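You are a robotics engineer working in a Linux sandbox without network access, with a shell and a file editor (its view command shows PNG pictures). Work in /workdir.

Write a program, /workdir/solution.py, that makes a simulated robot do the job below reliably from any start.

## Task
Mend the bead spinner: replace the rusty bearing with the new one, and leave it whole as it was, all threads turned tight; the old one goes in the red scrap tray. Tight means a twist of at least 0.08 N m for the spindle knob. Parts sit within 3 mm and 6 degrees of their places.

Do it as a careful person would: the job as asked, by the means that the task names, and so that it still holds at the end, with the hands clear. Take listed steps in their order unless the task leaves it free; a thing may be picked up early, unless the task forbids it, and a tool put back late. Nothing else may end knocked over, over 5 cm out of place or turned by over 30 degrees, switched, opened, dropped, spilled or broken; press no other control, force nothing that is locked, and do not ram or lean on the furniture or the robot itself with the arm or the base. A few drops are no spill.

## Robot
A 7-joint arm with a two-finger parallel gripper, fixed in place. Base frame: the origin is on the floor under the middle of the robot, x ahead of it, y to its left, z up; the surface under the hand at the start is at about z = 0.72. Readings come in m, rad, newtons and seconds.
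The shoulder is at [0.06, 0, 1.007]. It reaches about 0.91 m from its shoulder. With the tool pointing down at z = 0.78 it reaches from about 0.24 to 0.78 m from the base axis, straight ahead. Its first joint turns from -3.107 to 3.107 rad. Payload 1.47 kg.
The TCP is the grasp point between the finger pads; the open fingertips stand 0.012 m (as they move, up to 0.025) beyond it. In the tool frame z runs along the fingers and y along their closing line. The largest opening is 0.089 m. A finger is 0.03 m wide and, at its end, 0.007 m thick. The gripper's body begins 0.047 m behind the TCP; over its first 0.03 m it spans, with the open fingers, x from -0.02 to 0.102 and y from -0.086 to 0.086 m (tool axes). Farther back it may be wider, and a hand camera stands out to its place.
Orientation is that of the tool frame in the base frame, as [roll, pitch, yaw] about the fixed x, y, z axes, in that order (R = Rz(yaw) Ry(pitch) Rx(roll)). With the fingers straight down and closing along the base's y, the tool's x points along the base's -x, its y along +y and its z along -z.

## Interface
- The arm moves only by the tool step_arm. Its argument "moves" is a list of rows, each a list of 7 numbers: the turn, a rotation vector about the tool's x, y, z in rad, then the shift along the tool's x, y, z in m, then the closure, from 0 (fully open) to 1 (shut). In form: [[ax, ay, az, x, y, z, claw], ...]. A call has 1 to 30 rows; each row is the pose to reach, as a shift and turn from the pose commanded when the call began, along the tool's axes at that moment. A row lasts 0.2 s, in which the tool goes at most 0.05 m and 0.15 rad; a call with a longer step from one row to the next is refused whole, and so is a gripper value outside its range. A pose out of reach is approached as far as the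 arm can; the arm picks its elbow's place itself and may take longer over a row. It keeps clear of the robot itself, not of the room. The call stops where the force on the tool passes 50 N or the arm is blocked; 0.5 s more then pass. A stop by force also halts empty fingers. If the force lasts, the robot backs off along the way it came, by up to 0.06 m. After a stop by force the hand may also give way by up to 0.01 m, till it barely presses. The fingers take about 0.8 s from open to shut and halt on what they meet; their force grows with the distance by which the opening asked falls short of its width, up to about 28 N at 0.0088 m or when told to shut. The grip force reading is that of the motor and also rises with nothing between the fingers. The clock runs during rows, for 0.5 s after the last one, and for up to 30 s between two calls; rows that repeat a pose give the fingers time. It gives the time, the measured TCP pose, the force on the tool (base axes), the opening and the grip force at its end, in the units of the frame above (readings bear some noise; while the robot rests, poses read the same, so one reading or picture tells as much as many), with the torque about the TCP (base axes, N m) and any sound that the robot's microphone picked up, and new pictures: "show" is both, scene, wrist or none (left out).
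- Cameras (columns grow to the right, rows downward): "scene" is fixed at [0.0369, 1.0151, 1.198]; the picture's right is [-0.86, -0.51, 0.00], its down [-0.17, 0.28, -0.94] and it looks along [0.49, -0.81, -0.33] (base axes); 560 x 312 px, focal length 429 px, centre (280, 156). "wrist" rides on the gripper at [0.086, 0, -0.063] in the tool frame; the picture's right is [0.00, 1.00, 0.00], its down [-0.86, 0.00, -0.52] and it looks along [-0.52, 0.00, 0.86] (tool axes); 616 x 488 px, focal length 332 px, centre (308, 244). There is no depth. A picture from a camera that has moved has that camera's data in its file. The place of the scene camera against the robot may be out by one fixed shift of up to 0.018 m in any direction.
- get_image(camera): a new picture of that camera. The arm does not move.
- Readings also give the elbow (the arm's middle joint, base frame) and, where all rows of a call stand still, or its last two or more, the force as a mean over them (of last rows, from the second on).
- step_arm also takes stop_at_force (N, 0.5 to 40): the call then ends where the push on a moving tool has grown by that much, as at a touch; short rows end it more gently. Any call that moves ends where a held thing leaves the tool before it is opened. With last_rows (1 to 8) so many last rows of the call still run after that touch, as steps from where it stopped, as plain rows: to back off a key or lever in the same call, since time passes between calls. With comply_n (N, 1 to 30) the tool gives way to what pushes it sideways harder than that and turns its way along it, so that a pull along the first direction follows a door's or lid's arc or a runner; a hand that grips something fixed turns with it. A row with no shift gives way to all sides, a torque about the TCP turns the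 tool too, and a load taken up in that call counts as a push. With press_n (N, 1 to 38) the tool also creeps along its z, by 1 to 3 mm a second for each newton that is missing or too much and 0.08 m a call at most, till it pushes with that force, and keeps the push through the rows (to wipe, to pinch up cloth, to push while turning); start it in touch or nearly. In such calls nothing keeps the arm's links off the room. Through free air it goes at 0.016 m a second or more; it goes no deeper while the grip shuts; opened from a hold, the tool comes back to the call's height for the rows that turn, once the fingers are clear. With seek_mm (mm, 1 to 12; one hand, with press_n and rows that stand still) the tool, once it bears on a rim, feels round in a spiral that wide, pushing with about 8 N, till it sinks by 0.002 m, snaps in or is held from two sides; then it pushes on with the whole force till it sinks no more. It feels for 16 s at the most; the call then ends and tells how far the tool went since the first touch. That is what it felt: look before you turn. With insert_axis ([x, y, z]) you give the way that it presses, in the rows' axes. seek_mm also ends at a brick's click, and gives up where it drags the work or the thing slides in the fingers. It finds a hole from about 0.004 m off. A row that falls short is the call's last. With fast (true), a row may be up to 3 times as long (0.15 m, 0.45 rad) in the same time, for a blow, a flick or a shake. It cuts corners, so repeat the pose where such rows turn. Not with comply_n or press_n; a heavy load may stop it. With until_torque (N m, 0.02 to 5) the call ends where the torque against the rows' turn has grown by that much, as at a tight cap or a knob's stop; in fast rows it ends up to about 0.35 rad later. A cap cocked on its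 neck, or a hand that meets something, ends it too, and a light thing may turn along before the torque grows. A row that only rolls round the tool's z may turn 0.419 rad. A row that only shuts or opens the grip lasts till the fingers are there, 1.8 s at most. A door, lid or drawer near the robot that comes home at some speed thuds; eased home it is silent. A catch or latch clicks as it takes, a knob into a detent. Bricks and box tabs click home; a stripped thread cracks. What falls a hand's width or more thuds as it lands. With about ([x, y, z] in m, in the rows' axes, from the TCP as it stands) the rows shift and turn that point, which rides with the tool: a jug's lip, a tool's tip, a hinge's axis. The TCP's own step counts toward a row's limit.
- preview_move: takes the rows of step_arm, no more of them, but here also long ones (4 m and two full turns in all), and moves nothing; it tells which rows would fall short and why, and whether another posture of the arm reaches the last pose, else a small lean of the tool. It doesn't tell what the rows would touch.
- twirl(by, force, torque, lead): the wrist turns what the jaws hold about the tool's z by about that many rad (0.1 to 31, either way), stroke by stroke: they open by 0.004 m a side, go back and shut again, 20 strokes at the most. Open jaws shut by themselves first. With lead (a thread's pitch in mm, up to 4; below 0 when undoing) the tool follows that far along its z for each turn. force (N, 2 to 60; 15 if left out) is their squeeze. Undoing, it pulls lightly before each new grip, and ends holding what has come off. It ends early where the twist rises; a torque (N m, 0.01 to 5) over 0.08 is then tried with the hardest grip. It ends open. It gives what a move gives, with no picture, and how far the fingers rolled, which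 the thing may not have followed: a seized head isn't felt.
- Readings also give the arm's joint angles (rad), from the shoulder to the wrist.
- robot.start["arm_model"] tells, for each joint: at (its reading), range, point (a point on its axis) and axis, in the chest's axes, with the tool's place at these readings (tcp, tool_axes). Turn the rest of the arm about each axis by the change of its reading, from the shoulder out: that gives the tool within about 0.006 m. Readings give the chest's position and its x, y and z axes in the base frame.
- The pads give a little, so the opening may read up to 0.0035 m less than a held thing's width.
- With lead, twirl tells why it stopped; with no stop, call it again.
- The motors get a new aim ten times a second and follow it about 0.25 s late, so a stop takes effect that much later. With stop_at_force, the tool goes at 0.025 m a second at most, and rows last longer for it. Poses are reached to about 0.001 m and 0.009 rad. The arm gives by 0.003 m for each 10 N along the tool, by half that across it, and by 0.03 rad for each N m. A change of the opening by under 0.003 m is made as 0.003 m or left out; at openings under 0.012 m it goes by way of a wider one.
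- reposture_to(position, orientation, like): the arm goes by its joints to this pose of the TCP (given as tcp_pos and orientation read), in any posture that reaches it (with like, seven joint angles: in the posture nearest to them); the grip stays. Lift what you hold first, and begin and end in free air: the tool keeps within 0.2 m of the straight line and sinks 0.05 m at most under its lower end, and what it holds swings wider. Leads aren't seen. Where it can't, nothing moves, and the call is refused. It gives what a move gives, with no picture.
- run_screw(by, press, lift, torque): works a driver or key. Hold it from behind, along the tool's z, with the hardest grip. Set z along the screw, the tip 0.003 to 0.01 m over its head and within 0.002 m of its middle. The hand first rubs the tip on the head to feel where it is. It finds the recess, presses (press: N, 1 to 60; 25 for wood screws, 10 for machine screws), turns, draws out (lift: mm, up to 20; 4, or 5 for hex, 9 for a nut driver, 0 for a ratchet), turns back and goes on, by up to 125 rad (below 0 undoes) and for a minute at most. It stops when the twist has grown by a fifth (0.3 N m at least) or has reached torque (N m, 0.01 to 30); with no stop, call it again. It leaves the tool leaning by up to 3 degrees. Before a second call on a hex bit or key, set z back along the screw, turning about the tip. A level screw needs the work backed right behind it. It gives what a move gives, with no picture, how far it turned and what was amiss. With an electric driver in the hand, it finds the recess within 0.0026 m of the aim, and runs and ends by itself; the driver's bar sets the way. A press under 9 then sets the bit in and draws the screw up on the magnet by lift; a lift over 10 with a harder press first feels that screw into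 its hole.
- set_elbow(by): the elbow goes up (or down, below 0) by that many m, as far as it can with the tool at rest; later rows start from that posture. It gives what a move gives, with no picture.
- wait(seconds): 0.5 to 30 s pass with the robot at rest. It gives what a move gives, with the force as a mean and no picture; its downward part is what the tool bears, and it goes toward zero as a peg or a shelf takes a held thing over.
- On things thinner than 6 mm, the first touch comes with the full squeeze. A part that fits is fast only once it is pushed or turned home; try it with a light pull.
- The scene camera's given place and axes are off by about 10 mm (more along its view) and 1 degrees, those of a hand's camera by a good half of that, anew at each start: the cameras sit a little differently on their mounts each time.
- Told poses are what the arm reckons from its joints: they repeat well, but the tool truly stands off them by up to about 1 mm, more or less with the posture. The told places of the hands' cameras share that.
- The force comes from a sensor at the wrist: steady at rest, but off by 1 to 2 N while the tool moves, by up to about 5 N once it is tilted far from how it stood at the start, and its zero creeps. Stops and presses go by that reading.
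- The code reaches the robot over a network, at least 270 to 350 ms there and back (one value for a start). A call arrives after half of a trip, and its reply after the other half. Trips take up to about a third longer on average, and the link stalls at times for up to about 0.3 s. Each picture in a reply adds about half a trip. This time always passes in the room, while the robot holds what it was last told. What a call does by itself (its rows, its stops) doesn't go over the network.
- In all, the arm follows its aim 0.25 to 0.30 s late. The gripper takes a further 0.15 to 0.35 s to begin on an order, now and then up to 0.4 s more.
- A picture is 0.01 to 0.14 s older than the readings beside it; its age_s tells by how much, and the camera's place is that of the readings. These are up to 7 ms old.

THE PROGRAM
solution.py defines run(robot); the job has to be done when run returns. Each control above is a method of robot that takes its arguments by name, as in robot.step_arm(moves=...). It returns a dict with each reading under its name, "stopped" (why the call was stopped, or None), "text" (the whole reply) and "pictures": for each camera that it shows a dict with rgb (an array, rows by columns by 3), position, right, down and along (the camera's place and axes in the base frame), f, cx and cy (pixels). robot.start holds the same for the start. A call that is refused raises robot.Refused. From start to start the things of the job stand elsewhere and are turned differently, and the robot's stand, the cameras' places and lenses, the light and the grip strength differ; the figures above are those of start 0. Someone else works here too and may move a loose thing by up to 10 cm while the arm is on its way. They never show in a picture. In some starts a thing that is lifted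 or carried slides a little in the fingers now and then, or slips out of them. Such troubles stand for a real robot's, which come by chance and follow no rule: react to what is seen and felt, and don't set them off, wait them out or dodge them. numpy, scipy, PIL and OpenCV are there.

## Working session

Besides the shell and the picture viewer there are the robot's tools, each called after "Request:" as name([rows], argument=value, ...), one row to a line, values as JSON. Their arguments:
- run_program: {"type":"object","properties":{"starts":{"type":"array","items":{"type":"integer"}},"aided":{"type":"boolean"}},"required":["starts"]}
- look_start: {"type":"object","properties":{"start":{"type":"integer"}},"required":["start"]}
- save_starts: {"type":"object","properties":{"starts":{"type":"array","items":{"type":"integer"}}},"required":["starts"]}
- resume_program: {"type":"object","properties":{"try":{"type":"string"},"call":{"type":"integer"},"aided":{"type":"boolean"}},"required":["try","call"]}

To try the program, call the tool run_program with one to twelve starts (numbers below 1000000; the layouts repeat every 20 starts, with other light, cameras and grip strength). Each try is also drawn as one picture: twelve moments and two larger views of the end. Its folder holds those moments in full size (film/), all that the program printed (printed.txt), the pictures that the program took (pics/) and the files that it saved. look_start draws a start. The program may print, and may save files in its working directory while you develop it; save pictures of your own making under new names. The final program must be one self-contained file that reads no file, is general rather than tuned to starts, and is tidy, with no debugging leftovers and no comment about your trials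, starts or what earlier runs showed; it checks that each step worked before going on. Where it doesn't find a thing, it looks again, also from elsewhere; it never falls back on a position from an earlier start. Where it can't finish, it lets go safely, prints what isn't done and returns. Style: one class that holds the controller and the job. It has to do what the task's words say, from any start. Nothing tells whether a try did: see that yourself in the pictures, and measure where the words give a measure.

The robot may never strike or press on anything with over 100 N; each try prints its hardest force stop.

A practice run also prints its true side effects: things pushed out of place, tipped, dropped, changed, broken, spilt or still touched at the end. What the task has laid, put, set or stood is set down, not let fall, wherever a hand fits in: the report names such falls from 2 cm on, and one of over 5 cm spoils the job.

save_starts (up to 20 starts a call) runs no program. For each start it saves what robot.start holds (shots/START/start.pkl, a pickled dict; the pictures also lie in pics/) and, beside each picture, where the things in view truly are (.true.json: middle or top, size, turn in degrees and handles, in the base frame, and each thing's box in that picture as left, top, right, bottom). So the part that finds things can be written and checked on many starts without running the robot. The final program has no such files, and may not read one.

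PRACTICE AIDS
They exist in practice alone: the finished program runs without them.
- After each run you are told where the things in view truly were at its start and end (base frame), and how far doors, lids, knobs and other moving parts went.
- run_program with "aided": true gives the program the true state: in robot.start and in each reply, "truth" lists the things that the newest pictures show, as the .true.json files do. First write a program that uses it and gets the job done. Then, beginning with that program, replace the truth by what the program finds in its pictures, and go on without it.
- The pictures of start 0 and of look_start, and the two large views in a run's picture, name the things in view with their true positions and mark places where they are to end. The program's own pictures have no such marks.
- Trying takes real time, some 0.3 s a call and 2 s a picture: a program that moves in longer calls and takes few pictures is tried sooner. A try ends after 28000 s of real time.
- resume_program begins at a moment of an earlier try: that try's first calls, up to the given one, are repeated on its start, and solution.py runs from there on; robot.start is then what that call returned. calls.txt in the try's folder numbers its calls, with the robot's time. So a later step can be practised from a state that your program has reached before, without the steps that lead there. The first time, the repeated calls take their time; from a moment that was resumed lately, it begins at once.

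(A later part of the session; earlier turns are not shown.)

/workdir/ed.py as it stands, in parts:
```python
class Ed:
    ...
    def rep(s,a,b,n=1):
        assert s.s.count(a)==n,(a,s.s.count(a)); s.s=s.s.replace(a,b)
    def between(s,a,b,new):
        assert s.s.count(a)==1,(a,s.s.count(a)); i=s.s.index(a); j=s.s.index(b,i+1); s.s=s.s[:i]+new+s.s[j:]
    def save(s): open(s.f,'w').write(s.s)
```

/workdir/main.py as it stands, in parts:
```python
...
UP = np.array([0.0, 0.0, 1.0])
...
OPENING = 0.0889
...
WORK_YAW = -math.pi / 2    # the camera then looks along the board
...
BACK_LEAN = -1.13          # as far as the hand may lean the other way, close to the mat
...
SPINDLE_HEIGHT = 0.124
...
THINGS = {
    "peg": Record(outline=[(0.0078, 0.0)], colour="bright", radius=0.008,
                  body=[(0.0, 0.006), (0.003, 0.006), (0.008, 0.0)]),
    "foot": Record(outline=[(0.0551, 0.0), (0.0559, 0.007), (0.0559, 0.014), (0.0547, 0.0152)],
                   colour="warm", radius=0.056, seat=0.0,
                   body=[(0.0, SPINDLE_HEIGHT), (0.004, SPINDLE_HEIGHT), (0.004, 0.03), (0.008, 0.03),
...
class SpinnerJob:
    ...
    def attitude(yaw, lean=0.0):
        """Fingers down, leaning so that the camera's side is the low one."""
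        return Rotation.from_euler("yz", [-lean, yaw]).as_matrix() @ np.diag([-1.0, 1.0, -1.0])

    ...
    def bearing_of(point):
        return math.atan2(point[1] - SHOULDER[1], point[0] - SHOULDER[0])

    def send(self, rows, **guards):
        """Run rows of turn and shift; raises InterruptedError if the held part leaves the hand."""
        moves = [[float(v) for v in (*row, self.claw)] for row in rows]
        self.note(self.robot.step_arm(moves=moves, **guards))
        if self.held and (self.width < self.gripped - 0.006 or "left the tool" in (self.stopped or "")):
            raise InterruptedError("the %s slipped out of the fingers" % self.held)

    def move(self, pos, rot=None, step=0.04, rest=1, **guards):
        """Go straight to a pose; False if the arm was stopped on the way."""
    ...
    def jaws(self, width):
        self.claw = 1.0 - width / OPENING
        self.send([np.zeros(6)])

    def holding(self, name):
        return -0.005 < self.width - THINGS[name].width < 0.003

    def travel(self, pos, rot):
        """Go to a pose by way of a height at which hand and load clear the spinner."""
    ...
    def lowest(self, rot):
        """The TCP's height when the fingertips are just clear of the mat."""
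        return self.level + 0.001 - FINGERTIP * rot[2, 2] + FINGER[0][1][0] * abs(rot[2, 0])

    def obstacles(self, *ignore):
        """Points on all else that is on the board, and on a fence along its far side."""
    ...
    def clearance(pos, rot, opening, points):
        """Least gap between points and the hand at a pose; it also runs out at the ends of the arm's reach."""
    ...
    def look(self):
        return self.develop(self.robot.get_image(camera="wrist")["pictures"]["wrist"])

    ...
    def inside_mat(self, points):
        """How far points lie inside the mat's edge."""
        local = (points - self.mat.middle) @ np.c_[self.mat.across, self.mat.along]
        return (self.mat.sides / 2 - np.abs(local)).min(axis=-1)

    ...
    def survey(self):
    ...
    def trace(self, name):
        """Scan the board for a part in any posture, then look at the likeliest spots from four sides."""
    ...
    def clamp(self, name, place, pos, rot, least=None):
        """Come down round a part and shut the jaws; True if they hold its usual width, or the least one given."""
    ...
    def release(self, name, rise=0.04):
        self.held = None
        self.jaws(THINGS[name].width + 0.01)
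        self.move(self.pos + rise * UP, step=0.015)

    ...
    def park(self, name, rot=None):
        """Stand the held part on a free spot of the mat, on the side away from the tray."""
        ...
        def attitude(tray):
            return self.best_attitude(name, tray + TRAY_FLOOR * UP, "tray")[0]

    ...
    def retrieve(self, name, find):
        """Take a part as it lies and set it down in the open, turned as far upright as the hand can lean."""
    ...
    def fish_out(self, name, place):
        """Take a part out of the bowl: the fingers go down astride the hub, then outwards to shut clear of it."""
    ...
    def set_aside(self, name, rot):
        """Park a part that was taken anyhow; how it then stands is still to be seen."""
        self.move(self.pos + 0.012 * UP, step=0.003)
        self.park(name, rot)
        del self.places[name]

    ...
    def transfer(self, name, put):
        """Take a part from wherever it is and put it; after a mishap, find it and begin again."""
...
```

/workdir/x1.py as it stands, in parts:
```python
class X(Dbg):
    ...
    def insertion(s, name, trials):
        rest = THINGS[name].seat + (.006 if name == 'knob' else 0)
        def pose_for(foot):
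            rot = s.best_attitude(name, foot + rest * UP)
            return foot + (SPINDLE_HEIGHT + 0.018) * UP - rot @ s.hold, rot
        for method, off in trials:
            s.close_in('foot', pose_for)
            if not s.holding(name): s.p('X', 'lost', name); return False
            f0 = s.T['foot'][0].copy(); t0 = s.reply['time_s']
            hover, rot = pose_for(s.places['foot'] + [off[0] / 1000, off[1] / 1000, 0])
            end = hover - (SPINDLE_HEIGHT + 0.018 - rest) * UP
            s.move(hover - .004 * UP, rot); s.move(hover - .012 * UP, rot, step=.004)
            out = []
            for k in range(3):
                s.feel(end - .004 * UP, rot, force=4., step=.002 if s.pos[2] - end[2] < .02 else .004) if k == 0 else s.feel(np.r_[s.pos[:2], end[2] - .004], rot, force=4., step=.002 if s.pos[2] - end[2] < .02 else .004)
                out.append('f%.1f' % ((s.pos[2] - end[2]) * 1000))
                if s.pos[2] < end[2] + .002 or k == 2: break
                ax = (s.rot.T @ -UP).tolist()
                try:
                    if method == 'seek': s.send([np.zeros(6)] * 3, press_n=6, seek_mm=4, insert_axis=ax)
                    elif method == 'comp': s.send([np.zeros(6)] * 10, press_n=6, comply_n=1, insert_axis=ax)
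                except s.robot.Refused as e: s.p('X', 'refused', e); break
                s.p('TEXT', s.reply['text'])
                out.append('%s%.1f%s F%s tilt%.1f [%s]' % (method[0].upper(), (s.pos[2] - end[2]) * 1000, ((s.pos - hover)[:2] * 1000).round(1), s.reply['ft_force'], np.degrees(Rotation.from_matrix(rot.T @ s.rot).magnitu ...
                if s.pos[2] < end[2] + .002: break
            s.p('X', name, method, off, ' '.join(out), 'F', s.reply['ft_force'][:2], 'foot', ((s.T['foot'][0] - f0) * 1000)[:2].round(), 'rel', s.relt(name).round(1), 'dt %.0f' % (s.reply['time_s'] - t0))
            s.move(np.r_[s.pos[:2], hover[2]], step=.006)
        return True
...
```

View /workdir/runs/025_start86/film/08_656s.png

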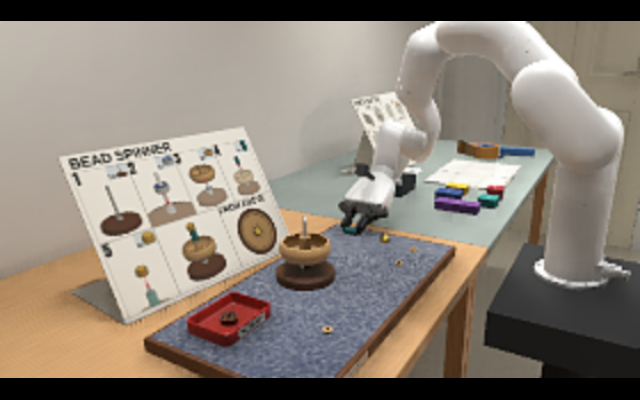

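```bash
cd /workdir
cat > /tmp/p.py <<'E'
from ed import Ed
e=Ed()
e.rep('''LEAN = 0.56  ''','''CROSS_YAW = -2.7           # the jaws then shut along the board
LEAN = 0.56  ''')
e.rep('''        self.leads = []
        self.held = None
''','''        self.leads = []
        self.lost_at = np.zeros(3)
        self.held = None
''')
e.rep('''        self.claw = 1.0 - width / OPENING
        self.send''','''        self.claw = max(1.0 - width / OPENING, 0.0)
        self.send''')
e.rep('''                self.move(np.r_[self.pos[:2], safe], step=0.02, rest=0)
''','''                self.move(np.r_[self.pos[:2], safe], step=0.02, rest=0)
            if np.trace(self.rot.T @ rot) < 0.0:    # the short way round might pass the wrist's stop
                self.move(self.pos, self.attitude(WORK_YAW), rest=0)
''')
e.rep('''    def release(self, name, rise=0.04):
        self.held = None
        self.jaws(THINGS[name].width + 0.01)
''','''    def release(self, name, rise=0.04):
        """Open wider than the part and than whatever the jaws have shut on, and rise."""
        self.held = None
        self.jaws(max(THINGS[name].width + 0.01, self.width + 0.012 * (self.claw == 1.0)))
''')
e.rep('''        self.places.pop(name, None)
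        self.stack''','''        self.lost_at = self.places.pop(name, underside)
        self.stack''')
e.between('''    def retrieve(self''','''    def fish_out(self''','''    def retrieve(self, name, find):
        """Take a part as it lies and set it down in the open, turned as far upright as the hand can lean.

        One that is caught by its ends is laid along the board, where it can be taken from the side."""
        part, axis = THINGS[name], find.axes[:, 2]
        middle = find.origin + part.grip * axis
        if name == "sleeve" and find.tilt > 1.2 and axis @ (middle - self.lost_at) < 0:
            axis = -axis    # its ends look alike, and the top falls away from where it stood
        plan = self.plan_grip(name, middle, axis)
        if plan.gap < -0.003:
            raise RuntimeError("the %s lies where the hand cannot get at it" % name)
        self.claw = 1.0 - plan.opening / OPENING
        self.travel(np.r_[plan.pos[:2], self.level + SPINDLE_HEIGHT + 0.05], plan.rot)
        if not self.clamp(name, middle, plan.pos, plan.rot, least=0.009):
            return
        ending, under = plan.ending, max(part.grip, part.width / 2 * (find.tilt > 1))
        if abs(axis @ plan.rot[:, 1]) > 0.5 and not self.holding(name):
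            ending, under = self.attitude(CROSS_YAW), part.width / 2
        self.hold -= ending.T @ UP * under
        self.set_aside(name, ending)
        self.lost_at -= part.grip * ending @ plan.rot.T @ axis

''')
e.rep('''        self.park(name, rot)
        del self.places[name]
''','''        self.park(name, rot)
        self.lost_at = self.places.pop(name)
''')
e.save()
E
cat ed.py; python3 /tmp/p.py || PYTHONPATH=. python3 /tmp/p.py; diff main_024.py main.py
cat > x5.py <<'E'

class X(Dbg):
    """Topples the sleeve at several places and stands it up again."""
    def p(s, *a):
        if a and a[0] == 'X' and a[1] not in ('DROP', 'after', 'END', 'ERR'): a = ('x',) + a[1:]
        super().p(*a)
    def plan_grip(s, name, middle, axis):
        r = super().plan_grip(name, middle, axis)
        s.p('plan gap %.4f' % r.gap, 'askew %.2f' % abs(axis @ r.rot[:, 1]), 'axis', axis, 'lean %.2f' % math.atan2(-r.rot[2, 0], -r.rot[2, 2]), 'end', r.ending @ r.rot.T @ axis)
        return r
    def run(s):
        s.survey(); s.transfer('knob', s.park); s.transfer('sleeve', s.park)
        rng = np.random.default_rng(int(s.robot.start['pictures']['wrist']['rgb'].sum()))
        home = s.places['sleeve'].copy()
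        for k in range(4):
            pts = s.obstacles('sleeve')
            while True:
                a = rng.uniform(0, 6.28)
                spot = (home + rng.uniform(.02, .1) * np.array([np.cos(a), np.sin(a), 0]) if k % 2 == 0 else
                        s.places['foot'] + rng.uniform(.075, .13) * np.array([np.cos(a), -abs(np.sin(a)), 0]))
                most = s.bearing_of(spot) - .2
                rot = s.attitude(rng.uniform(most - 3.1, most), rng.choice([-.85, .62]))
                pos = spot + .012 * UP - rot @ np.array([0, 0, .035])
                if (s.inside_mat(spot) > .03 and np.linalg.norm(spot - s.places['knob']) > .04 and s.clearance(pos, rot, .03, pts) > .003): break
            before = s.T['sleeve'][1]
            def put(name):
                s.travel(pos, rot)
                s.lost_at = s.pos + s.rot @ s.hold; s.held = None; s.jaws(.03); s.send([np.zeros(6)] * 3); s.move(s.pos + .06 * UP); s.look(); T = s.T['sleeve']
                s.drop = '%s t%s' % (((T[0] - s.places['foot']) * 1000).round().astype(int)[:2], T[1]); return True
            s.transfer('sleeve', put); n = s.count.get('retrieve', 0); t = s.reply['time_s']
            try: s.transfer('sleeve', s.park)
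            except RuntimeError as e: s.p('X', 'ERR', s.drop, e); return
            s.look(); s.p('X', 'after', s.drop, 'tries', s.count.get('retrieve', 0) - n, 'tilt', before, '->', s.T['sleeve'][1], '%ds' % (s.reply['time_s'] - t))
Job = X
E
cat main.py dbg.py x5.py > solution.py; python3 -c "import solution"; awk 'length>120' main.py
```

```text
class Ed:
    def __init__(s,f='main.py'): s.f=f; s.s=open(f).read()
    def rep(s,a,b,n=1):
        assert s.s.count(a)==n,(a,s.s.count(a)); s.s=s.s.replace(a,b)
    def between(s,a,b,new):
        assert s.s.count(a)==1,(a,s.s.count(a)); i=s.s.index(a); j=s.s.index(b,i+1); s.s=s.s[:i]+new+s.s[j:]
    def save(s): open(s.f,'w').write(s.s)
22a23
> CROSS_YAW = -2.7           # the jaws then shut along the board
95a97
>         self.lost_at = np.zeros(3)
163c165
<         self.claw = 1.0 - width / OPENING
---
>         self.claw = max(1.0 - width / OPENING, 0.0)
175a178,179
>             if np.trace(self.rot.T @ rot) < 0.0:    # the short way round might pass the wrist's stop
>                 self.move(self.pos, self.attitude(WORK_YAW), rest=0)
695a700
>         """Open wider than the part and than whatever the jaws have shut on, and rise."""
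697c702
<         self.jaws(THINGS[name].width + 0.01)
---
>         self.jaws(max(THINGS[name].width + 0.01, self.width + 0.012 * (self.claw == 1.0)))
933c938
<         self.places.pop(name, None)
---
>         self.lost_at = self.places.pop(name, underside)
985,988c990,997
<         """Take a part as it lies and set it down in the open, turned as far upright as the hand can lean."""
<         part = THINGS[name]
<         middle = find.origin + part.grip * find.axes[:, 2]
<         plan = self.plan_grip(name, middle, find.axes[:, 2])
---
>         """Take a part as it lies and set it down in the open, turned as far upright as the hand can lean.
> 
>         One that is caught by its ends is laid along the board, where it can be taken from the side."""
>         part, axis = THINGS[name], find.axes[:, 2]
>         middle = find.origin + part.grip * axis
>         if name == "sleeve" and find.tilt > 1.2 and axis @ (middle - self.lost_at) < 0:
>             axis = -axis    # its ends look alike, and the top falls away from where it stood
>         plan = self.plan_grip(name, middle, axis)
993,995c1002,1009
<         if self.clamp(name, middle, plan.pos, plan.rot, least=0.009):
<             self.hold -= plan.ending.T @ UP * max(part.grip, part.width / 2 * (find.tilt > 1))
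<             self.set_aside(name, plan.ending)
---
>         if not self.clamp(name, middle, plan.pos, plan.rot, least=0.009):
>             return
>         ending, under = plan.ending, max(part.grip, part.width / 2 * (find.tilt > 1))
>         if abs(axis @ plan.rot[:, 1]) > 0.5 and not self.holding(name):
>             ending, under = self.attitude(CROSS_YAW), part.width / 2
>         self.hold -= ending.T @ UP * under
>         self.set_aside(name, ending)
>         self.lost_at -= part.grip * ending @ plan.rot.T @ axis
1019c1033
<         del self.places[name]
---
>         self.lost_at = self.places.pop(name)
```

Request:
run_program(starts=[0,1,2,3,7,9,10,12], aided=true)

```text
start 0: the program ran to its end; ended at 975 s after 416 calls; force stops 0; side effects: none; picture: runs/026_start0/film.png
truly, at the start (base frame, m): new bearing middle [0.355, 0.404, 0.753], turned -90.0 degrees; spinner bowl middle [0.485, 0.264, 0.806], turned -90.0 degrees; twirl grip middle [0.485, 0.264, 0.842], turned -90.0 degrees; spindle knob middle [0.485, 0.264, 0.867], turned -90.0 degrees; red scrap tray top [0.495, 0.464, 0.748], turned 90.0 degrees; spinner foot middle [0.485, 0.264, 0.806], turned -90.0 degrees; bead spinner project board middle [0.435, 0.264, 0.737], turned -90.0 degrees; red scrap tray middle [0.495, 0.464, 0.756], turned -90.0 degrees; bead spinner leaflet middle [0.778, 0.334, 0.853], turned -105.0 degrees
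truly, at the end (base frame, m): new bearing middle [0.355, 0.404, 0.753], turned -90.0 degrees; spinner bowl middle [0.485, 0.264, 0.806], turned -90.0 degrees; twirl grip middle [0.515, 0.024, 0.759], turned -147.0 degrees; spindle knob middle [0.43, 0.026, 0.752], turned -70.0 degrees; red scrap tray top [0.495, 0.464, 0.748], turned 90.0 degrees; spinner foot middle [0.485, 0.264, 0.806], turned -90.0 degrees; bead spinner project board middle [0.435, 0.264, 0.737], turned -90.0 degrees; bead spinner leaflet middle [0.778, 0.334, 0.853], turned -105.0 degrees; bracelet box middle [0.375, -0.347, 0.733], turned -89.0 degrees; red scrap tray middle [0.495, 0.464, 0.756], turned -90.0 degrees
480 after [ -16 -223] t90 tries 1 tilt 0 -> 0 135s
642 after [ -40 -139] t90 tries 1 tilt 0 -> 0 137s
802 after [  44 -218] t90 tries 1 tilt 0 -> 0 135s
974 after [-65 -90] t90 tries 1 tilt 0 -> 0 146s
974 END press0 recove8

start 1: the program ran to its end; ended at 990 s after 415 calls; force stops 0; side effects: none; picture: runs/026_start1/film.png
truly, at the start (base frame, m): new bearing middle [0.305, 0.304, 0.753], turned -90.0 degrees; spinner bowl middle [0.435, 0.164, 0.806], turned -90.0 degrees; twirl grip middle [0.435, 0.164, 0.842], turned -90.0 degrees; spindle knob middle [0.435, 0.164, 0.867], turned -90.0 degrees; red scrap tray top [0.445, 0.364, 0.748], turned 90.0 degrees; spinner foot middle [0.435, 0.164, 0.806], turned -90.0 degrees; bead spinner project board middle [0.385, 0.164, 0.737], turned -90.0 degrees
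truly, at the end (base frame, m): new bearing middle [0.305, 0.304, 0.753], turned -90.0 degrees; spinner bowl middle [0.435, 0.164, 0.806], turned -90.0 degrees; twirl grip middle [0.466, -0.076, 0.759], turned -10.0 degrees; spindle knob middle [0.381, -0.077, 0.752], turned -91.0 degrees; red scrap tray top [0.445, 0.364, 0.748], turned 90.0 degrees; spinner foot middle [0.435, 0.164, 0.806], turned -90.0 degrees; bead spinner project board middle [0.385, 0.164, 0.737], turned -90.0 degrees; bead spinner leaflet middle [0.707, 0.212, 0.853], turned -89.0 degrees; bracelet box middle [0.325, -0.447, 0.733], turned -89.0 degrees; red scrap tray middle [0.445, 0.364, 0.756], turned -90.0 degrees
485 after [  13 -225] t90 tries 1 tilt 0 -> 0 137s
654 after [ 34 -99] t90 tries 1 tilt 0 -> 0 143s
817 after [  -2 -227] t90 tries 1 tilt 0 -> 0 138s
988 after [-84 -84] t90 tries 1 tilt 0 -> 0 144s
988 END press0 recove8

start 2: the program ran to its end; ended at 1087 s after 452 calls; force stops 0; side effects: none; picture: runs/026_start2/film.png
truly, at the start (base frame, m): new bearing middle [0.355, 0.454, 0.753], turned -90.0 degrees; spinner bowl middle [0.485, 0.314, 0.806], turned -90.0 degrees; twirl grip middle [0.485, 0.314, 0.842], turned -90.0 degrees; spindle knob middle [0.485, 0.314, 0.867], turned -90.0 degrees; red scrap tray top [0.495, 0.514, 0.748], turned 90.0 degrees; spinner foot middle [0.485, 0.314, 0.806], turned -90.0 degrees; bead spinner project board middle [0.435, 0.314, 0.737], turned -90.0 degrees; red scrap tray middle [0.495, 0.514, 0.756], turned -90.0 degrees
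truly, at the end (base frame, m): new bearing middle [0.355, 0.454, 0.753], turned -90.0 degrees; spinner bowl middle [0.484, 0.315, 0.806], turned -89.0 degrees; twirl grip middle [0.516, 0.074, 0.759], turned -58.0 degrees; spindle knob middle [0.431, 0.076, 0.752], turned -18.0 degrees; red scrap tray top [0.495, 0.514, 0.748], turned 90.0 degrees; spinner foot middle [0.485, 0.314, 0.806], turned -90.0 degrees; bead spinner project board middle [0.435, 0.314, 0.737], turned -90.0 degrees; bead spinner leaflet middle [0.757, 0.359, 0.853], turned -102.0 degrees; bracelet box middle [0.375, -0.297, 0.733], turned -89.0 degrees; red scrap tray middle [0.495, 0.514, 0.756], turned -90.0 degrees
573 after [ -16 -189] t90 tries 2 tilt 0 -> 0 216s
747 after [-99 -10] t90 tries 1 tilt 0 -> 0 148s
912 after [  21 -247] t90 tries 1 tilt 0 -> 0 139s
1086 after [  15 -105] t90 tries 1 tilt 0 -> 0 147s
1086 END press0 recove9

start 3: the program ran to its end; ended at 978 s after 416 calls; force stops 0; side effects: none; picture: runs/026_start3/film.png
truly, at the start (base frame, m): new bearing middle [0.405, 0.354, 0.753], turned -90.0 degrees; spinner bowl middle [0.535, 0.214, 0.806], turned -90.0 degrees; twirl grip middle [0.535, 0.214, 0.842], turned -90.0 degrees; spindle knob middle [0.535, 0.214, 0.867], turned -90.0 degrees; red scrap tray top [0.545, 0.414, 0.748], turned 90.0 degrees; spinner foot middle [0.535, 0.214, 0.806], turned -90.0 degrees; bead spinner project board middle [0.485, 0.214, 0.737], turned -90.0 degrees; bead spinner leaflet middle [0.808, 0.225, 0.853], turned -99.0 degrees
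truly, at the end (base frame, m): new bearing middle [0.405, 0.354, 0.753], turned -90.0 degrees; spinner bowl middle [0.535, 0.214, 0.806], turned -90.0 degrees; twirl grip middle [0.564, -0.025, 0.759], turned -57.0 degrees; spindle knob middle [0.479, -0.027, 0.752], turned -93.0 degrees; red scrap tray top [0.545, 0.414, 0.748], turned 90.0 degrees; spinner foot middle [0.535, 0.214, 0.806], turned -90.0 degrees; bead spinner project board middle [0.485, 0.214, 0.737], turned -90.0 degrees; bead spinner leaflet middle [0.808, 0.225, 0.853], turned -99.0 degrees; bracelet box middle [0.425, -0.397, 0.733], turned -89.0 degrees; red scrap tray middle [0.545, 0.414, 0.756], turned -90.0 degrees
480 after [ -36 -209] t90 tries 1 tilt 0 -> 0 138s
647 after [ -56 -100] t90 tries 1 tilt 0 -> 0 142s
809 after [  36 -228] t90 tries 1 tilt 0 -> 0 136s
976 after [ -91 -102] t90 tries 1 tilt 0 -> 0 141s
976 END press0 recove8

start 7: the program ran to its end; ended at 1005 s after 420 calls; force stops 0; side effects: none; picture: runs/026_start7/film.png
truly, at the start (base frame, m): new bearing middle [0.355, 0.454, 0.753], turned -90.0 degrees; spinner bowl middle [0.485, 0.314, 0.806], turned -90.0 degrees; twirl grip middle [0.485, 0.314, 0.842], turned -90.0 degrees; spindle knob middle [0.485, 0.314, 0.867], turned -90.0 degrees; red scrap tray top [0.495, 0.514, 0.748], turned 90.0 degrees
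truly, at the end (base frame, m): new bearing middle [0.355, 0.454, 0.753], turned -90.0 degrees; spinner bowl middle [0.484, 0.314, 0.806], turned -90.0 degrees; twirl grip middle [0.515, 0.075, 0.759], turned -101.0 degrees; spindle knob middle [0.431, 0.074, 0.752], turned -59.0 degrees; red scrap tray top [0.495, 0.514, 0.748], turned 90.0 degrees; spinner foot middle [0.485, 0.314, 0.806], turned -90.0 degrees; bead spinner project board middle [0.435, 0.314, 0.737], turned -90.0 degrees; bracelet box middle [0.375, -0.297, 0.733], turned -89.0 degrees; bead spinner leaflet middle [0.773, 0.415, 0.853], turned -96.0 degrees; red scrap tray middle [0.495, 0.514, 0.756], turned -90.0 degrees
500 after [  20 -228] t90 tries 1 tilt 0 -> 0 138s
670 after [ 33 -87] t90 tries 1 tilt 0 -> 0 144s
833 after [  -2 -258] t90 tries 1 tilt 0 -> 0 136s
1003 after [-91 -53] t90 tries 1 tilt 0 -> 0 144s
1003 END press0 recove8

start 9: the program ran to its end; ended at 983 s after 415 calls; force stops 0; side effects: none; picture: runs/026_start9/film.png
truly, at the start (base frame, m): new bearing middle [0.405, 0.404, 0.753], turned -90.0 degrees; spinner bowl middle [0.535, 0.264, 0.806], turned -90.0 degrees; twirl grip middle [0.535, 0.264, 0.842], turned -90.0 degrees; spindle knob middle [0.535, 0.264, 0.867], turned -90.0 degrees; red scrap tray top [0.545, 0.464, 0.748], turned 90.0 degrees
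truly, at the end (base frame, m): new bearing middle [0.405, 0.404, 0.753], turned -90.0 degrees; spinner bowl middle [0.535, 0.264, 0.806], turned -90.0 degrees; twirl grip middle [0.566, 0.025, 0.759], turned -78.0 degrees; spindle knob middle [0.48, 0.027, 0.752], turned 143.0 degrees; red scrap tray top [0.545, 0.464, 0.748], turned 90.0 degrees; spinner foot middle [0.535, 0.264, 0.806], turned -90.0 degrees; bead spinner project board middle [0.485, 0.264, 0.737], turned -90.0 degrees; bead spinner leaflet middle [0.792, 0.331, 0.853], turned -89.0 degrees; red scrap tray middle [0.545, 0.464, 0.756], turned -90.0 degrees
476 after [  -8 -248] t90 tries 1 tilt 0 -> 0 134s
647 after [-97 -54] t90 tries 1 tilt 0 -> 0 143s
812 after [   0 -218] t90 tries 1 tilt 0 -> 0 139s
981 after [-22 -94] t90 tries 1 tilt 0 -> 0 143s
981 END press0 recove8

start 10: the program ran to its end; ended at 1306 s after 583 calls; force stops 0; side effects: none; picture: runs/026_start10/film.png
truly, at the start (base frame, m): new bearing middle [0.305, 0.304, 0.753], turned -90.0 degrees; spinner bowl middle [0.435, 0.164, 0.806], turned -90.0 degrees; twirl grip middle [0.435, 0.164, 0.842], turned -90.0 degrees; spindle knob middle [0.435, 0.164, 0.867], turned -90.0 degrees; red scrap tray top [0.445, 0.364, 0.748], turned 90.0 degrees; spinner foot middle [0.435, 0.164, 0.806], turned -90.0 degrees; bead spinner project board middle [0.385, 0.164, 0.737], turned -90.0 degrees
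truly, at the end (base frame, m): new bearing middle [0.305, 0.304, 0.753], turned -90.0 degrees; spinner bowl middle [0.435, 0.164, 0.806], turned -90.0 degrees; twirl grip middle [0.465, -0.076, 0.759], turned 78.0 degrees; spindle knob middle [0.381, -0.074, 0.752], turned -105.0 degrees; red scrap tray top [0.445, 0.364, 0.748], turned 90.0 degrees; spinner foot middle [0.435, 0.164, 0.806], turned -90.0 degrees; bead spinner project board middle [0.385, 0.164, 0.737], turned -90.0 degrees; bead spinner leaflet middle [0.692, 0.242, 0.853], turned -89.0 degrees; bracelet box middle [0.325, -0.447, 0.733], turned -89.0 degrees; red scrap tray middle [0.445, 0.364, 0.756], turned -90.0 degrees
539 after [  41 -170] t90 tries 1 tilt 0 -> 0 140s
909 after [-80 -96] t90 tries 2 tilt 0 -> 180 211s
1141 after [   8 -192] t90 tries 2 tilt 180 -> 180 206s
1304 after [-60 -67] t90 tries 1 tilt 180 -> 180 137s
1304 END press0 recove13

start 12: the program ran to its end; ended at 1095 s after 483 calls; force stops 0; side effects: none; picture: runs/026_start12/film.png
truly, at the start (base frame, m): new bearing middle [0.405, 0.454, 0.753], turned -90.0 degrees; spinner bowl middle [0.535, 0.314, 0.806], turned -90.0 degrees; twirl grip middle [0.535, 0.314, 0.842], turned -90.0 degrees; spindle knob middle [0.535, 0.314, 0.867], turned -90.0 degrees; red scrap tray top [0.545, 0.514, 0.748], turned 90.0 degrees
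truly, at the end (base frame, m): new bearing middle [0.405, 0.454, 0.753], turned -90.0 degrees; spinner bowl middle [0.535, 0.314, 0.806], turned -90.0 degrees; twirl grip middle [0.564, 0.074, 0.759], turned -122.0 degrees; spindle knob middle [0.48, 0.075, 0.752], turned 149.0 degrees; red scrap tray top [0.545, 0.514, 0.748], turned 90.0 degrees; spinner foot middle [0.535, 0.314, 0.806], turned -90.0 degrees; bead spinner project board middle [0.485, 0.314, 0.737], turned -90.0 degrees; bead spinner leaflet middle [0.781, 0.302, 0.853], turned -91.0 degrees; bracelet box middle [0.425, -0.297, 0.733], turned -89.0 degrees; red scrap tray middle [0.545, 0.514, 0.756], turned -90.0 degrees
467 after [  27 -244] t90 tries 1 tilt 0 -> 0 137s
768 after [  41 -103] t90 tries 1 tilt 0 -> 0 139s
929 after [  20 -252] t90 tries 1 tilt 0 -> 0 135s
1093 after [-97 -38] t90 tries 1 tilt 0 -> 0 139s
1093 END press0 recove10
```

```bash
cd /workdir
grep -E "plan gap|X |x |TRUE|SOUND|> retrieve|> clamp|HOLD" runs/026_start10/full.txt | awk '$1>540 && $1<1145' | cut -c1-190; echo; grep -h "plan gap" runs/026*/full.txt | awk '{print $6,$8}' | sort | uniq -c | sort -k3 -n | tail -8; echo; grep -E "plan gap|X |x |TRUE|SOUND" runs/026_start12/full.txt | awk '$1>465 && $1<770' | cut -c1-190
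```

```text
 541.5 #200  > clamp sleeve
 552.4 #205  HOLD sleeve true-believed [-0.8 -0.4  0.4] tilt 1 z 0.771 w 0.0155
 557.4 #207 !! HOLD sleeve true-believed [-127.2   -1.1   98.7] tilt 90 z 0.753 w 0.0
 557.4 #207 !! SOUND ['heard: thud']
 557.4 #207 x the sleeve slipped out of the fingers
 592.4 #229  x pic 56 seen [-85 -83   9] t90 s0.99 err 0 t90
 592.4 #229  > retrieve sleeve
 592.4 #229   plan gap 0.0040 askew 0.06 axis [ 0.302  -0.9533 -0.    ] lean -0.77 end [ 0.0564 -0.2416  0.9687]
 605.1 #231   > clamp sleeve
 620.5 #237   HOLD sleeve true-believed [-17.6   0.4  -1.7] tilt 89 z 0.765 w 0.0155
 627.1 #239     !! HOLD sleeve true-believed [-0.2 -0.1  0.1] tilt 163 z 0.906 w 0.0155
 635.8 #243     !! TRUE sleeve moved [ 0.465 -0.075  0.763] -> [ 0.465 -0.071  0.759] tilt 180 yaw 78.0
 669.5 #264  x pic 65 seen [  29 -235   15] t0 s1.00 err 1 t180
 675.9 #267  > clamp sleeve
 686.6 #272  HOLD sleeve true-believed [-0.6  0.2  0.1] tilt 180 z 0.771 w 0.0155
 691.3 #274 !! HOLD sleeve true-believed [-11.3   0.2  -4.5] tilt 131 z 0.907 w 0.0155
 695.5 #276 !! TRUE sleeve moved [0.352 0.078 0.766] -> [0.355 0.069 0.753] tilt 90 yaw 19.0
 731.1 #299  x pic 76 seen [-80 -95   9] t90 s1.00 err 1 t90
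 731.1 #299  > retrieve sleeve
 731.1 #299   plan gap 0.0040 askew 0.06 axis [ 0.3195 -0.9476  0.    ] lean -0.10 end [ 0.0578 -0.7872  0.6139]
 744.7 #301   > clamp sleeve
 760.4 #307   HOLD sleeve true-believed [-9.3 -0.   2.1] tilt 90 z 0.765 w 0.0155
 766.0 #309     !! HOLD sleeve true-believed [-0.7  0.1  0.1] tilt 128 z 0.901 w 0.0155
 774.2 #313     !! TRUE sleeve moved [ 0.465 -0.075  0.76 ] -> [ 0.464 -0.084  0.753] tilt 90 yaw -1.0
 808.6 #334  x pic 85 seen [  29 -249    9] t90 s1.00 err 1 t90
 808.6 #334  > retrieve sleeve
 808.6 #334   plan gap 0.0040 askew 0.00 axis [-0.0196 -0.9998 -0.    ] lean -0.77 end [-0.0041 -0.2383  0.9712]
 817.0 #336   > clamp sleeve
 832.4 #342   HOLD sleeve true-believed [-18.3  -0.1  -1.7] tilt 90 z 0.765 w 0.0155
 839.3 #344     !! HOLD sleeve true-believed [ 0.2 -0.4  0.7] tilt 166 z 0.905 w 0.0155
 847.7 #348     !! TRUE sleeve moved [ 0.466 -0.076  0.763] -> [ 0.464 -0.071  0.759] tilt 180 yaw 76.0
 881.8 #369  x pic 94 seen [  29 -236   15] t0 s1.00 err 1 t180
 888.3 #372  > clamp sleeve
 899.3 #377  HOLD sleeve true-believed [-0.6  0.3  0.1] tilt 180 z 0.771 w 0.0155
 909.5 #383 X after [-80 -96] t90 tries 2 tilt 0 -> 180 211s
 911.8 #385  > clamp sleeve
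 922.8 #390  HOLD sleeve true-believed [-0.7 -0.3 -0. ] tilt 180 z 0.771 w 0.0155
 927.7 #392 !! HOLD sleeve true-believed [-12.1  -0.1  -5.2] tilt 131 z 0.908 w 0.0155
 932.1 #394 !! TRUE sleeve moved [ 0.439 -0.019  0.765] -> [ 0.443 -0.027  0.753] tilt 90 yaw 31.0
 966.5 #417  x pic 107 seen [   8 -192    9] t90 s1.00 err 1 t90
 966.5 #417  > retrieve sleeve
 966.5 #417   plan gap 0.0040 askew 0.05 axis [ 0.5109 -0.8597 -0.    ] lean -0.10 end [ 0.051  -0.787   0.6149]
 978.3 #419   > clamp sleeve
 994.0 #425   HOLD sleeve true-believed [-9.8 -0.3  1.9] tilt 89 z 0.765 w 0.0155
 999.5 #427     !! HOLD sleeve true-believed [-0.3  0.4 -0.7] tilt 127 z 0.902 w 0.0155
1007.9 #431     !! TRUE sleeve moved [ 0.466 -0.074  0.76 ] -> [ 0.465 -0.083  0.753] tilt 90 yaw -2.0
1041.9 #452  x pic 116 seen [  30 -248    8] t90 s1.00 err 0 t90
1041.9 #452  > retrieve sleeve
1041.9 #452   plan gap 0.0040 askew 0.03 axis [-0.0345 -0.9994 -0.    ] lean -0.83 end [ 0.0254 -0.1836  0.9827]
1049.5 #454   > clamp sleeve
1065.1 #460   HOLD sleeve true-believed [-17.3  -0.1  -1.5] tilt 90 z 0.765 w 0.0155
1071.6 #462     !! HOLD sleeve true-believed [ 1.3 -0.3  1.8] tilt 170 z 0.903 w 0.0155
1080.3 #466     !! TRUE sleeve moved [ 0.465 -0.074  0.76 ] -> [ 0.465 -0.071  0.759] tilt 180 yaw 78.0
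1114.0 #487  x pic 125 seen [  30 -236   15] t0 s1.00 err 1 t180
1120.4 #490  > clamp sleeve
1131.3 #495  HOLD sleeve true-believed [-1.2  0.   0.8] tilt 180 z 0.771 w 0.0155
1141.5 #501 X after [   8 -192] t90 tries 2 tilt 180 -> 180 206s
1143.9 #503  > clamp sleeve

     37 askew axis

 467.1 #168 X after [  27 -244] t90 tries 1 tilt 0 -> 0 137s
 485.0 #177 !! SOUND ['heard: thud']
 485.0 #177 x the sleeve slipped out of the fingers
 520.7 #199  x pic 46 seen [ 45 -89   9] t90 s0.97 err 1 t90
 520.7 #199   plan gap 0.0040 askew 0.16 axis [-0.9136 -0.4065 -0.    ] lean -0.85 end [-0.1623 -0.1609  0.9735]
 548.1 #206    !! TRUE sleeve moved [0.58  0.225 0.753] -> [0.582 0.227 0.753] tilt 91 yaw 120.0
 565.4 #213     !! TRUE sleeve moved [0.563 0.075 0.76 ] -> [0.563 0.078 0.759] tilt 0 yaw -122.0
 599.5 #234  x pic 55 seen [  29 -236   16] t0 s0.99 err 1 t0
 626.3 #246 !! TRUE sleeve moved [0.581 0.218 0.765] -> [0.575 0.212 0.753] tilt 90 yaw 128.0
 663.6 #269  x pic 66 seen [  40 -101    9] t90 s0.97 err 1 t90
 663.6 #269   plan gap 0.0040 askew 0.02 axis [-0.7859 -0.6184  0.    ] lean -0.76 end [-0.0166 -0.2489  0.9684]
 706.6 #282     !! TRUE sleeve moved [0.564 0.076 0.76 ] -> [0.564 0.08  0.759] tilt 0 yaw -124.0
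 740.9 #303  x pic 75 seen [  30 -234   16] t0 s1.00 err 1 t0
 768.6 #317 X after [  41 -103] t90 tries 1 tilt 0 -> 0 139s
```

```bash
cd /workdir; grep -h "plan gap" runs/026*/full.txt | sed 's/.*askew \([0-9.]*\).*/\1/' | sort | uniq -c | tail -4
cat > x6.py <<'E'

class X(Dbg):
    def plan_grip(s, name, middle, axis):
        r = super().plan_grip(name, middle, axis)
        s.p('X', 'plan gap %.4f' % r.gap, 'askew %.2f' % abs(axis @ r.rot[:, 1]), 'axis', axis.round(2), 'moved', ((middle - s.lost_at) * 1000).round())
        return r
Job = X
E
cat main.py dbg.py x6.py > solution.py
```

```text
      3 0.04
      7 0.05
     10 0.06
      1 0.16
```

Request:
run_program(starts=[86,71,35], aided=true)

```text
start 86: the program ran to its end; ended at 737 s after 237 calls; force stops 0; side effects: none; picture: runs/027_start86/film.png
truly, at the start (base frame, m): new bearing middle [0.355, 0.404, 0.753], turned -90.0 degrees; spinner bowl middle [0.485, 0.264, 0.806], turned -90.0 degrees; twirl grip middle [0.485, 0.264, 0.842], turned -90.0 degrees; spindle knob middle [0.485, 0.264, 0.867], turned -90.0 degrees; red scrap tray top [0.495, 0.464, 0.748], turned 90.0 degrees; spinner foot middle [0.485, 0.264, 0.806], turned -90.0 degrees; bead spinner project board middle [0.435, 0.264, 0.737], turned -90.0 degrees
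truly, at the end (base frame, m): spinner bowl middle [0.484, 0.264, 0.806], turned -90.0 degrees; twirl grip middle [0.484, 0.264, 0.842], turned -89.0 degrees; spindle knob middle [0.484, 0.264, 0.867], turned -70.0 degrees; rusty bearing middle [0.493, 0.465, 0.753], turned -76.0 degrees; red scrap tray top [0.495, 0.464, 0.748], turned 90.0 degrees; spinner foot middle [0.484, 0.264, 0.806], turned -90.0 degrees; bead spinner project board middle [0.435, 0.264, 0.737], turned -90.0 degrees; bead spinner leaflet middle [0.737, 0.306, 0.853], turned -97.0 degrees; red scrap tray middle [0.495, 0.464, 0.756], turned -90.0 degrees
The spinner is mended.
736 END press2 recove0

start 71: the program ran to its end; ended at 744 s after 247 calls; force stops 0; side effects: none; picture: runs/027_start71/film.png
truly, at the start (base frame, m): new bearing middle [0.305, 0.304, 0.753], turned -90.0 degrees; spinner bowl middle [0.435, 0.164, 0.806], turned -90.0 degrees; twirl grip middle [0.435, 0.164, 0.842], turned -90.0 degrees; spindle knob middle [0.435, 0.164, 0.867], turned -90.0 degrees; red scrap tray top [0.445, 0.364, 0.748], turned 90.0 degrees; spinner foot middle [0.435, 0.164, 0.806], turned -90.0 degrees; bead spinner project board middle [0.385, 0.164, 0.737], turned -90.0 degrees; bead spinner leaflet middle [0.698, 0.157, 0.853], turned -86.0 degrees; red scrap tray middle [0.445, 0.364, 0.756], turned -90.0 degrees
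truly, at the end (base frame, m): spinner bowl middle [0.434, 0.163, 0.806], turned -92.0 degrees; twirl grip middle [0.435, 0.163, 0.842], turned -91.0 degrees; spindle knob middle [0.434, 0.163, 0.867], turned -94.0 degrees; rusty bearing middle [0.448, 0.365, 0.753], turned -58.0 degrees; red scrap tray top [0.445, 0.364, 0.748], turned 90.0 degrees; spinner foot middle [0.434, 0.163, 0.806], turned -92.0 degrees; bead spinner project board middle [0.385, 0.164, 0.737], turned -90.0 degrees; red scrap tray middle [0.445, 0.364, 0.756], turned -90.0 degrees; bead spinner leaflet middle [0.698, 0.157, 0.853], turned -86.0 degrees
The spinner is mended.
743 END press4 recove0

start 35: the program ran to its end; ended at 1058 s after 391 calls; force stops 0; side effects: none; picture: runs/027_start35/film.png
truly, at the start (base frame, m): new bearing middle [0.355, 0.404, 0.753], turned -90.0 degrees; spinner bowl middle [0.485, 0.264, 0.806], turned -90.0 degrees; twirl grip middle [0.485, 0.264, 0.842], turned -90.0 degrees; spindle knob middle [0.485, 0.264, 0.867], turned -90.0 degrees; red scrap tray top [0.495, 0.464, 0.748], turned 90.0 degrees; spinner foot middle [0.485, 0.264, 0.806], turned -90.0 degrees; bead spinner project board middle [0.435, 0.264, 0.737], turned -90.0 degrees; bead spinner leaflet middle [0.733, 0.273, 0.853], turned -84.0 degrees; red scrap tray middle [0.495, 0.464, 0.756], turned -90.0 degrees
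truly, at the end (base frame, m): spinner bowl middle [0.485, 0.264, 0.806], turned -92.0 degrees; twirl grip middle [0.485, 0.264, 0.842], turned -90.0 degrees; spindle knob middle [0.485, 0.264, 0.867], turned 32.0 degrees; rusty bearing middle [0.497, 0.463, 0.753], turned -83.0 degrees; red scrap tray top [0.495, 0.464, 0.748], turned 90.0 degrees; spinner foot middle [0.485, 0.264, 0.806], turned -90.0 degrees; bead spinner project board middle [0.435, 0.264, 0.737], turned -90.0 degrees; bead spinner leaflet middle [0.733, 0.273, 0.853], turned -84.0 degrees; red scrap tray middle [0.495, 0.464, 0.756], turned -90.0 degrees
309 the knob slipped out of the fingers
345 pic 23 seen [  70 -211    9] t180 s0.87 err 3 t153
345 plan gap 0.0040 askew 0.00 axis [ 0. -0. -1.] moved [ 124.   20. -133.]
424 pic 32 seen [ -56 -244   12] t90 s0.95 err 2 t90
424 plan gap 0.0040 askew 0.04 axis [-0.38 -0.92  0.  ] moved [ 0. -6. 11.]
499 pic 41 seen [ -55 -240   10] t0 s0.77 err 3 t0
615 the old bearing slipped out of the fingers
723 the bowl slipped out of the fingers
759 pic 62 seen [ -20 -145   20] t0 s0.94 err 1 t0
The spinner is mended.
1057 END press3 recove4
```

```bash
cd /workdir; diff <(sed -n 1,2000p main.py) <(head -n $(wc -l < main.py) solution.py) && echo "solution = main + dbg"
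python3 - <<'E'
s=open('x5.py').read()
s=s.replace("""        r = super().plan_grip(name, middle, axis)
""","""        if s.force and abs(axis[2]) < .3:
            s.force = False
            across = Rotation.from_euler('z', math.pi / 2 + np.random.uniform(-.5, .5)).apply(axis)
            r = super().plan_grip(name, middle, across); r.opening = .046
            lean = np.random.uniform(-.2, .2); yaw = math.atan2(r.rot[1, 1], r.rot[0, 1]) - math.pi / 2
            r.rot = s.attitude(yaw, lean); r.pos = middle - r.rot @ [0, 0, .018]; r.pos[2] = max(r.pos[2], s.lowest(r.rot)); r.ending = s.attitude(WORK_YAW, BACK_LEAN if axis @ r.rot[:, 0] > 0 else LEAN)
        else: r = super().plan_grip(name, middle, axis)
""")
s=s.replace("""    def run(s):
""","""    force = False
    def run(s):
""")
s=s.replace("s.transfer('sleeve', put); n =","s.transfer('sleeve', put); s.force = True; n =").replace("for k in range(4):","for k in range(3):")
s=s.replace("rng.uniform(.075, .13) * np.array([np.cos(a), -abs(np.sin(a)), 0])","rng.uniform(.11, .14) * np.array([np.cos(a), np.sin(a), 0])")
open('x7.py','w').write(s)
E
cat main.py dbg.py x7.py > solution.py; python3 -c "import solution"
```

```text
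solution = main + dbg
```

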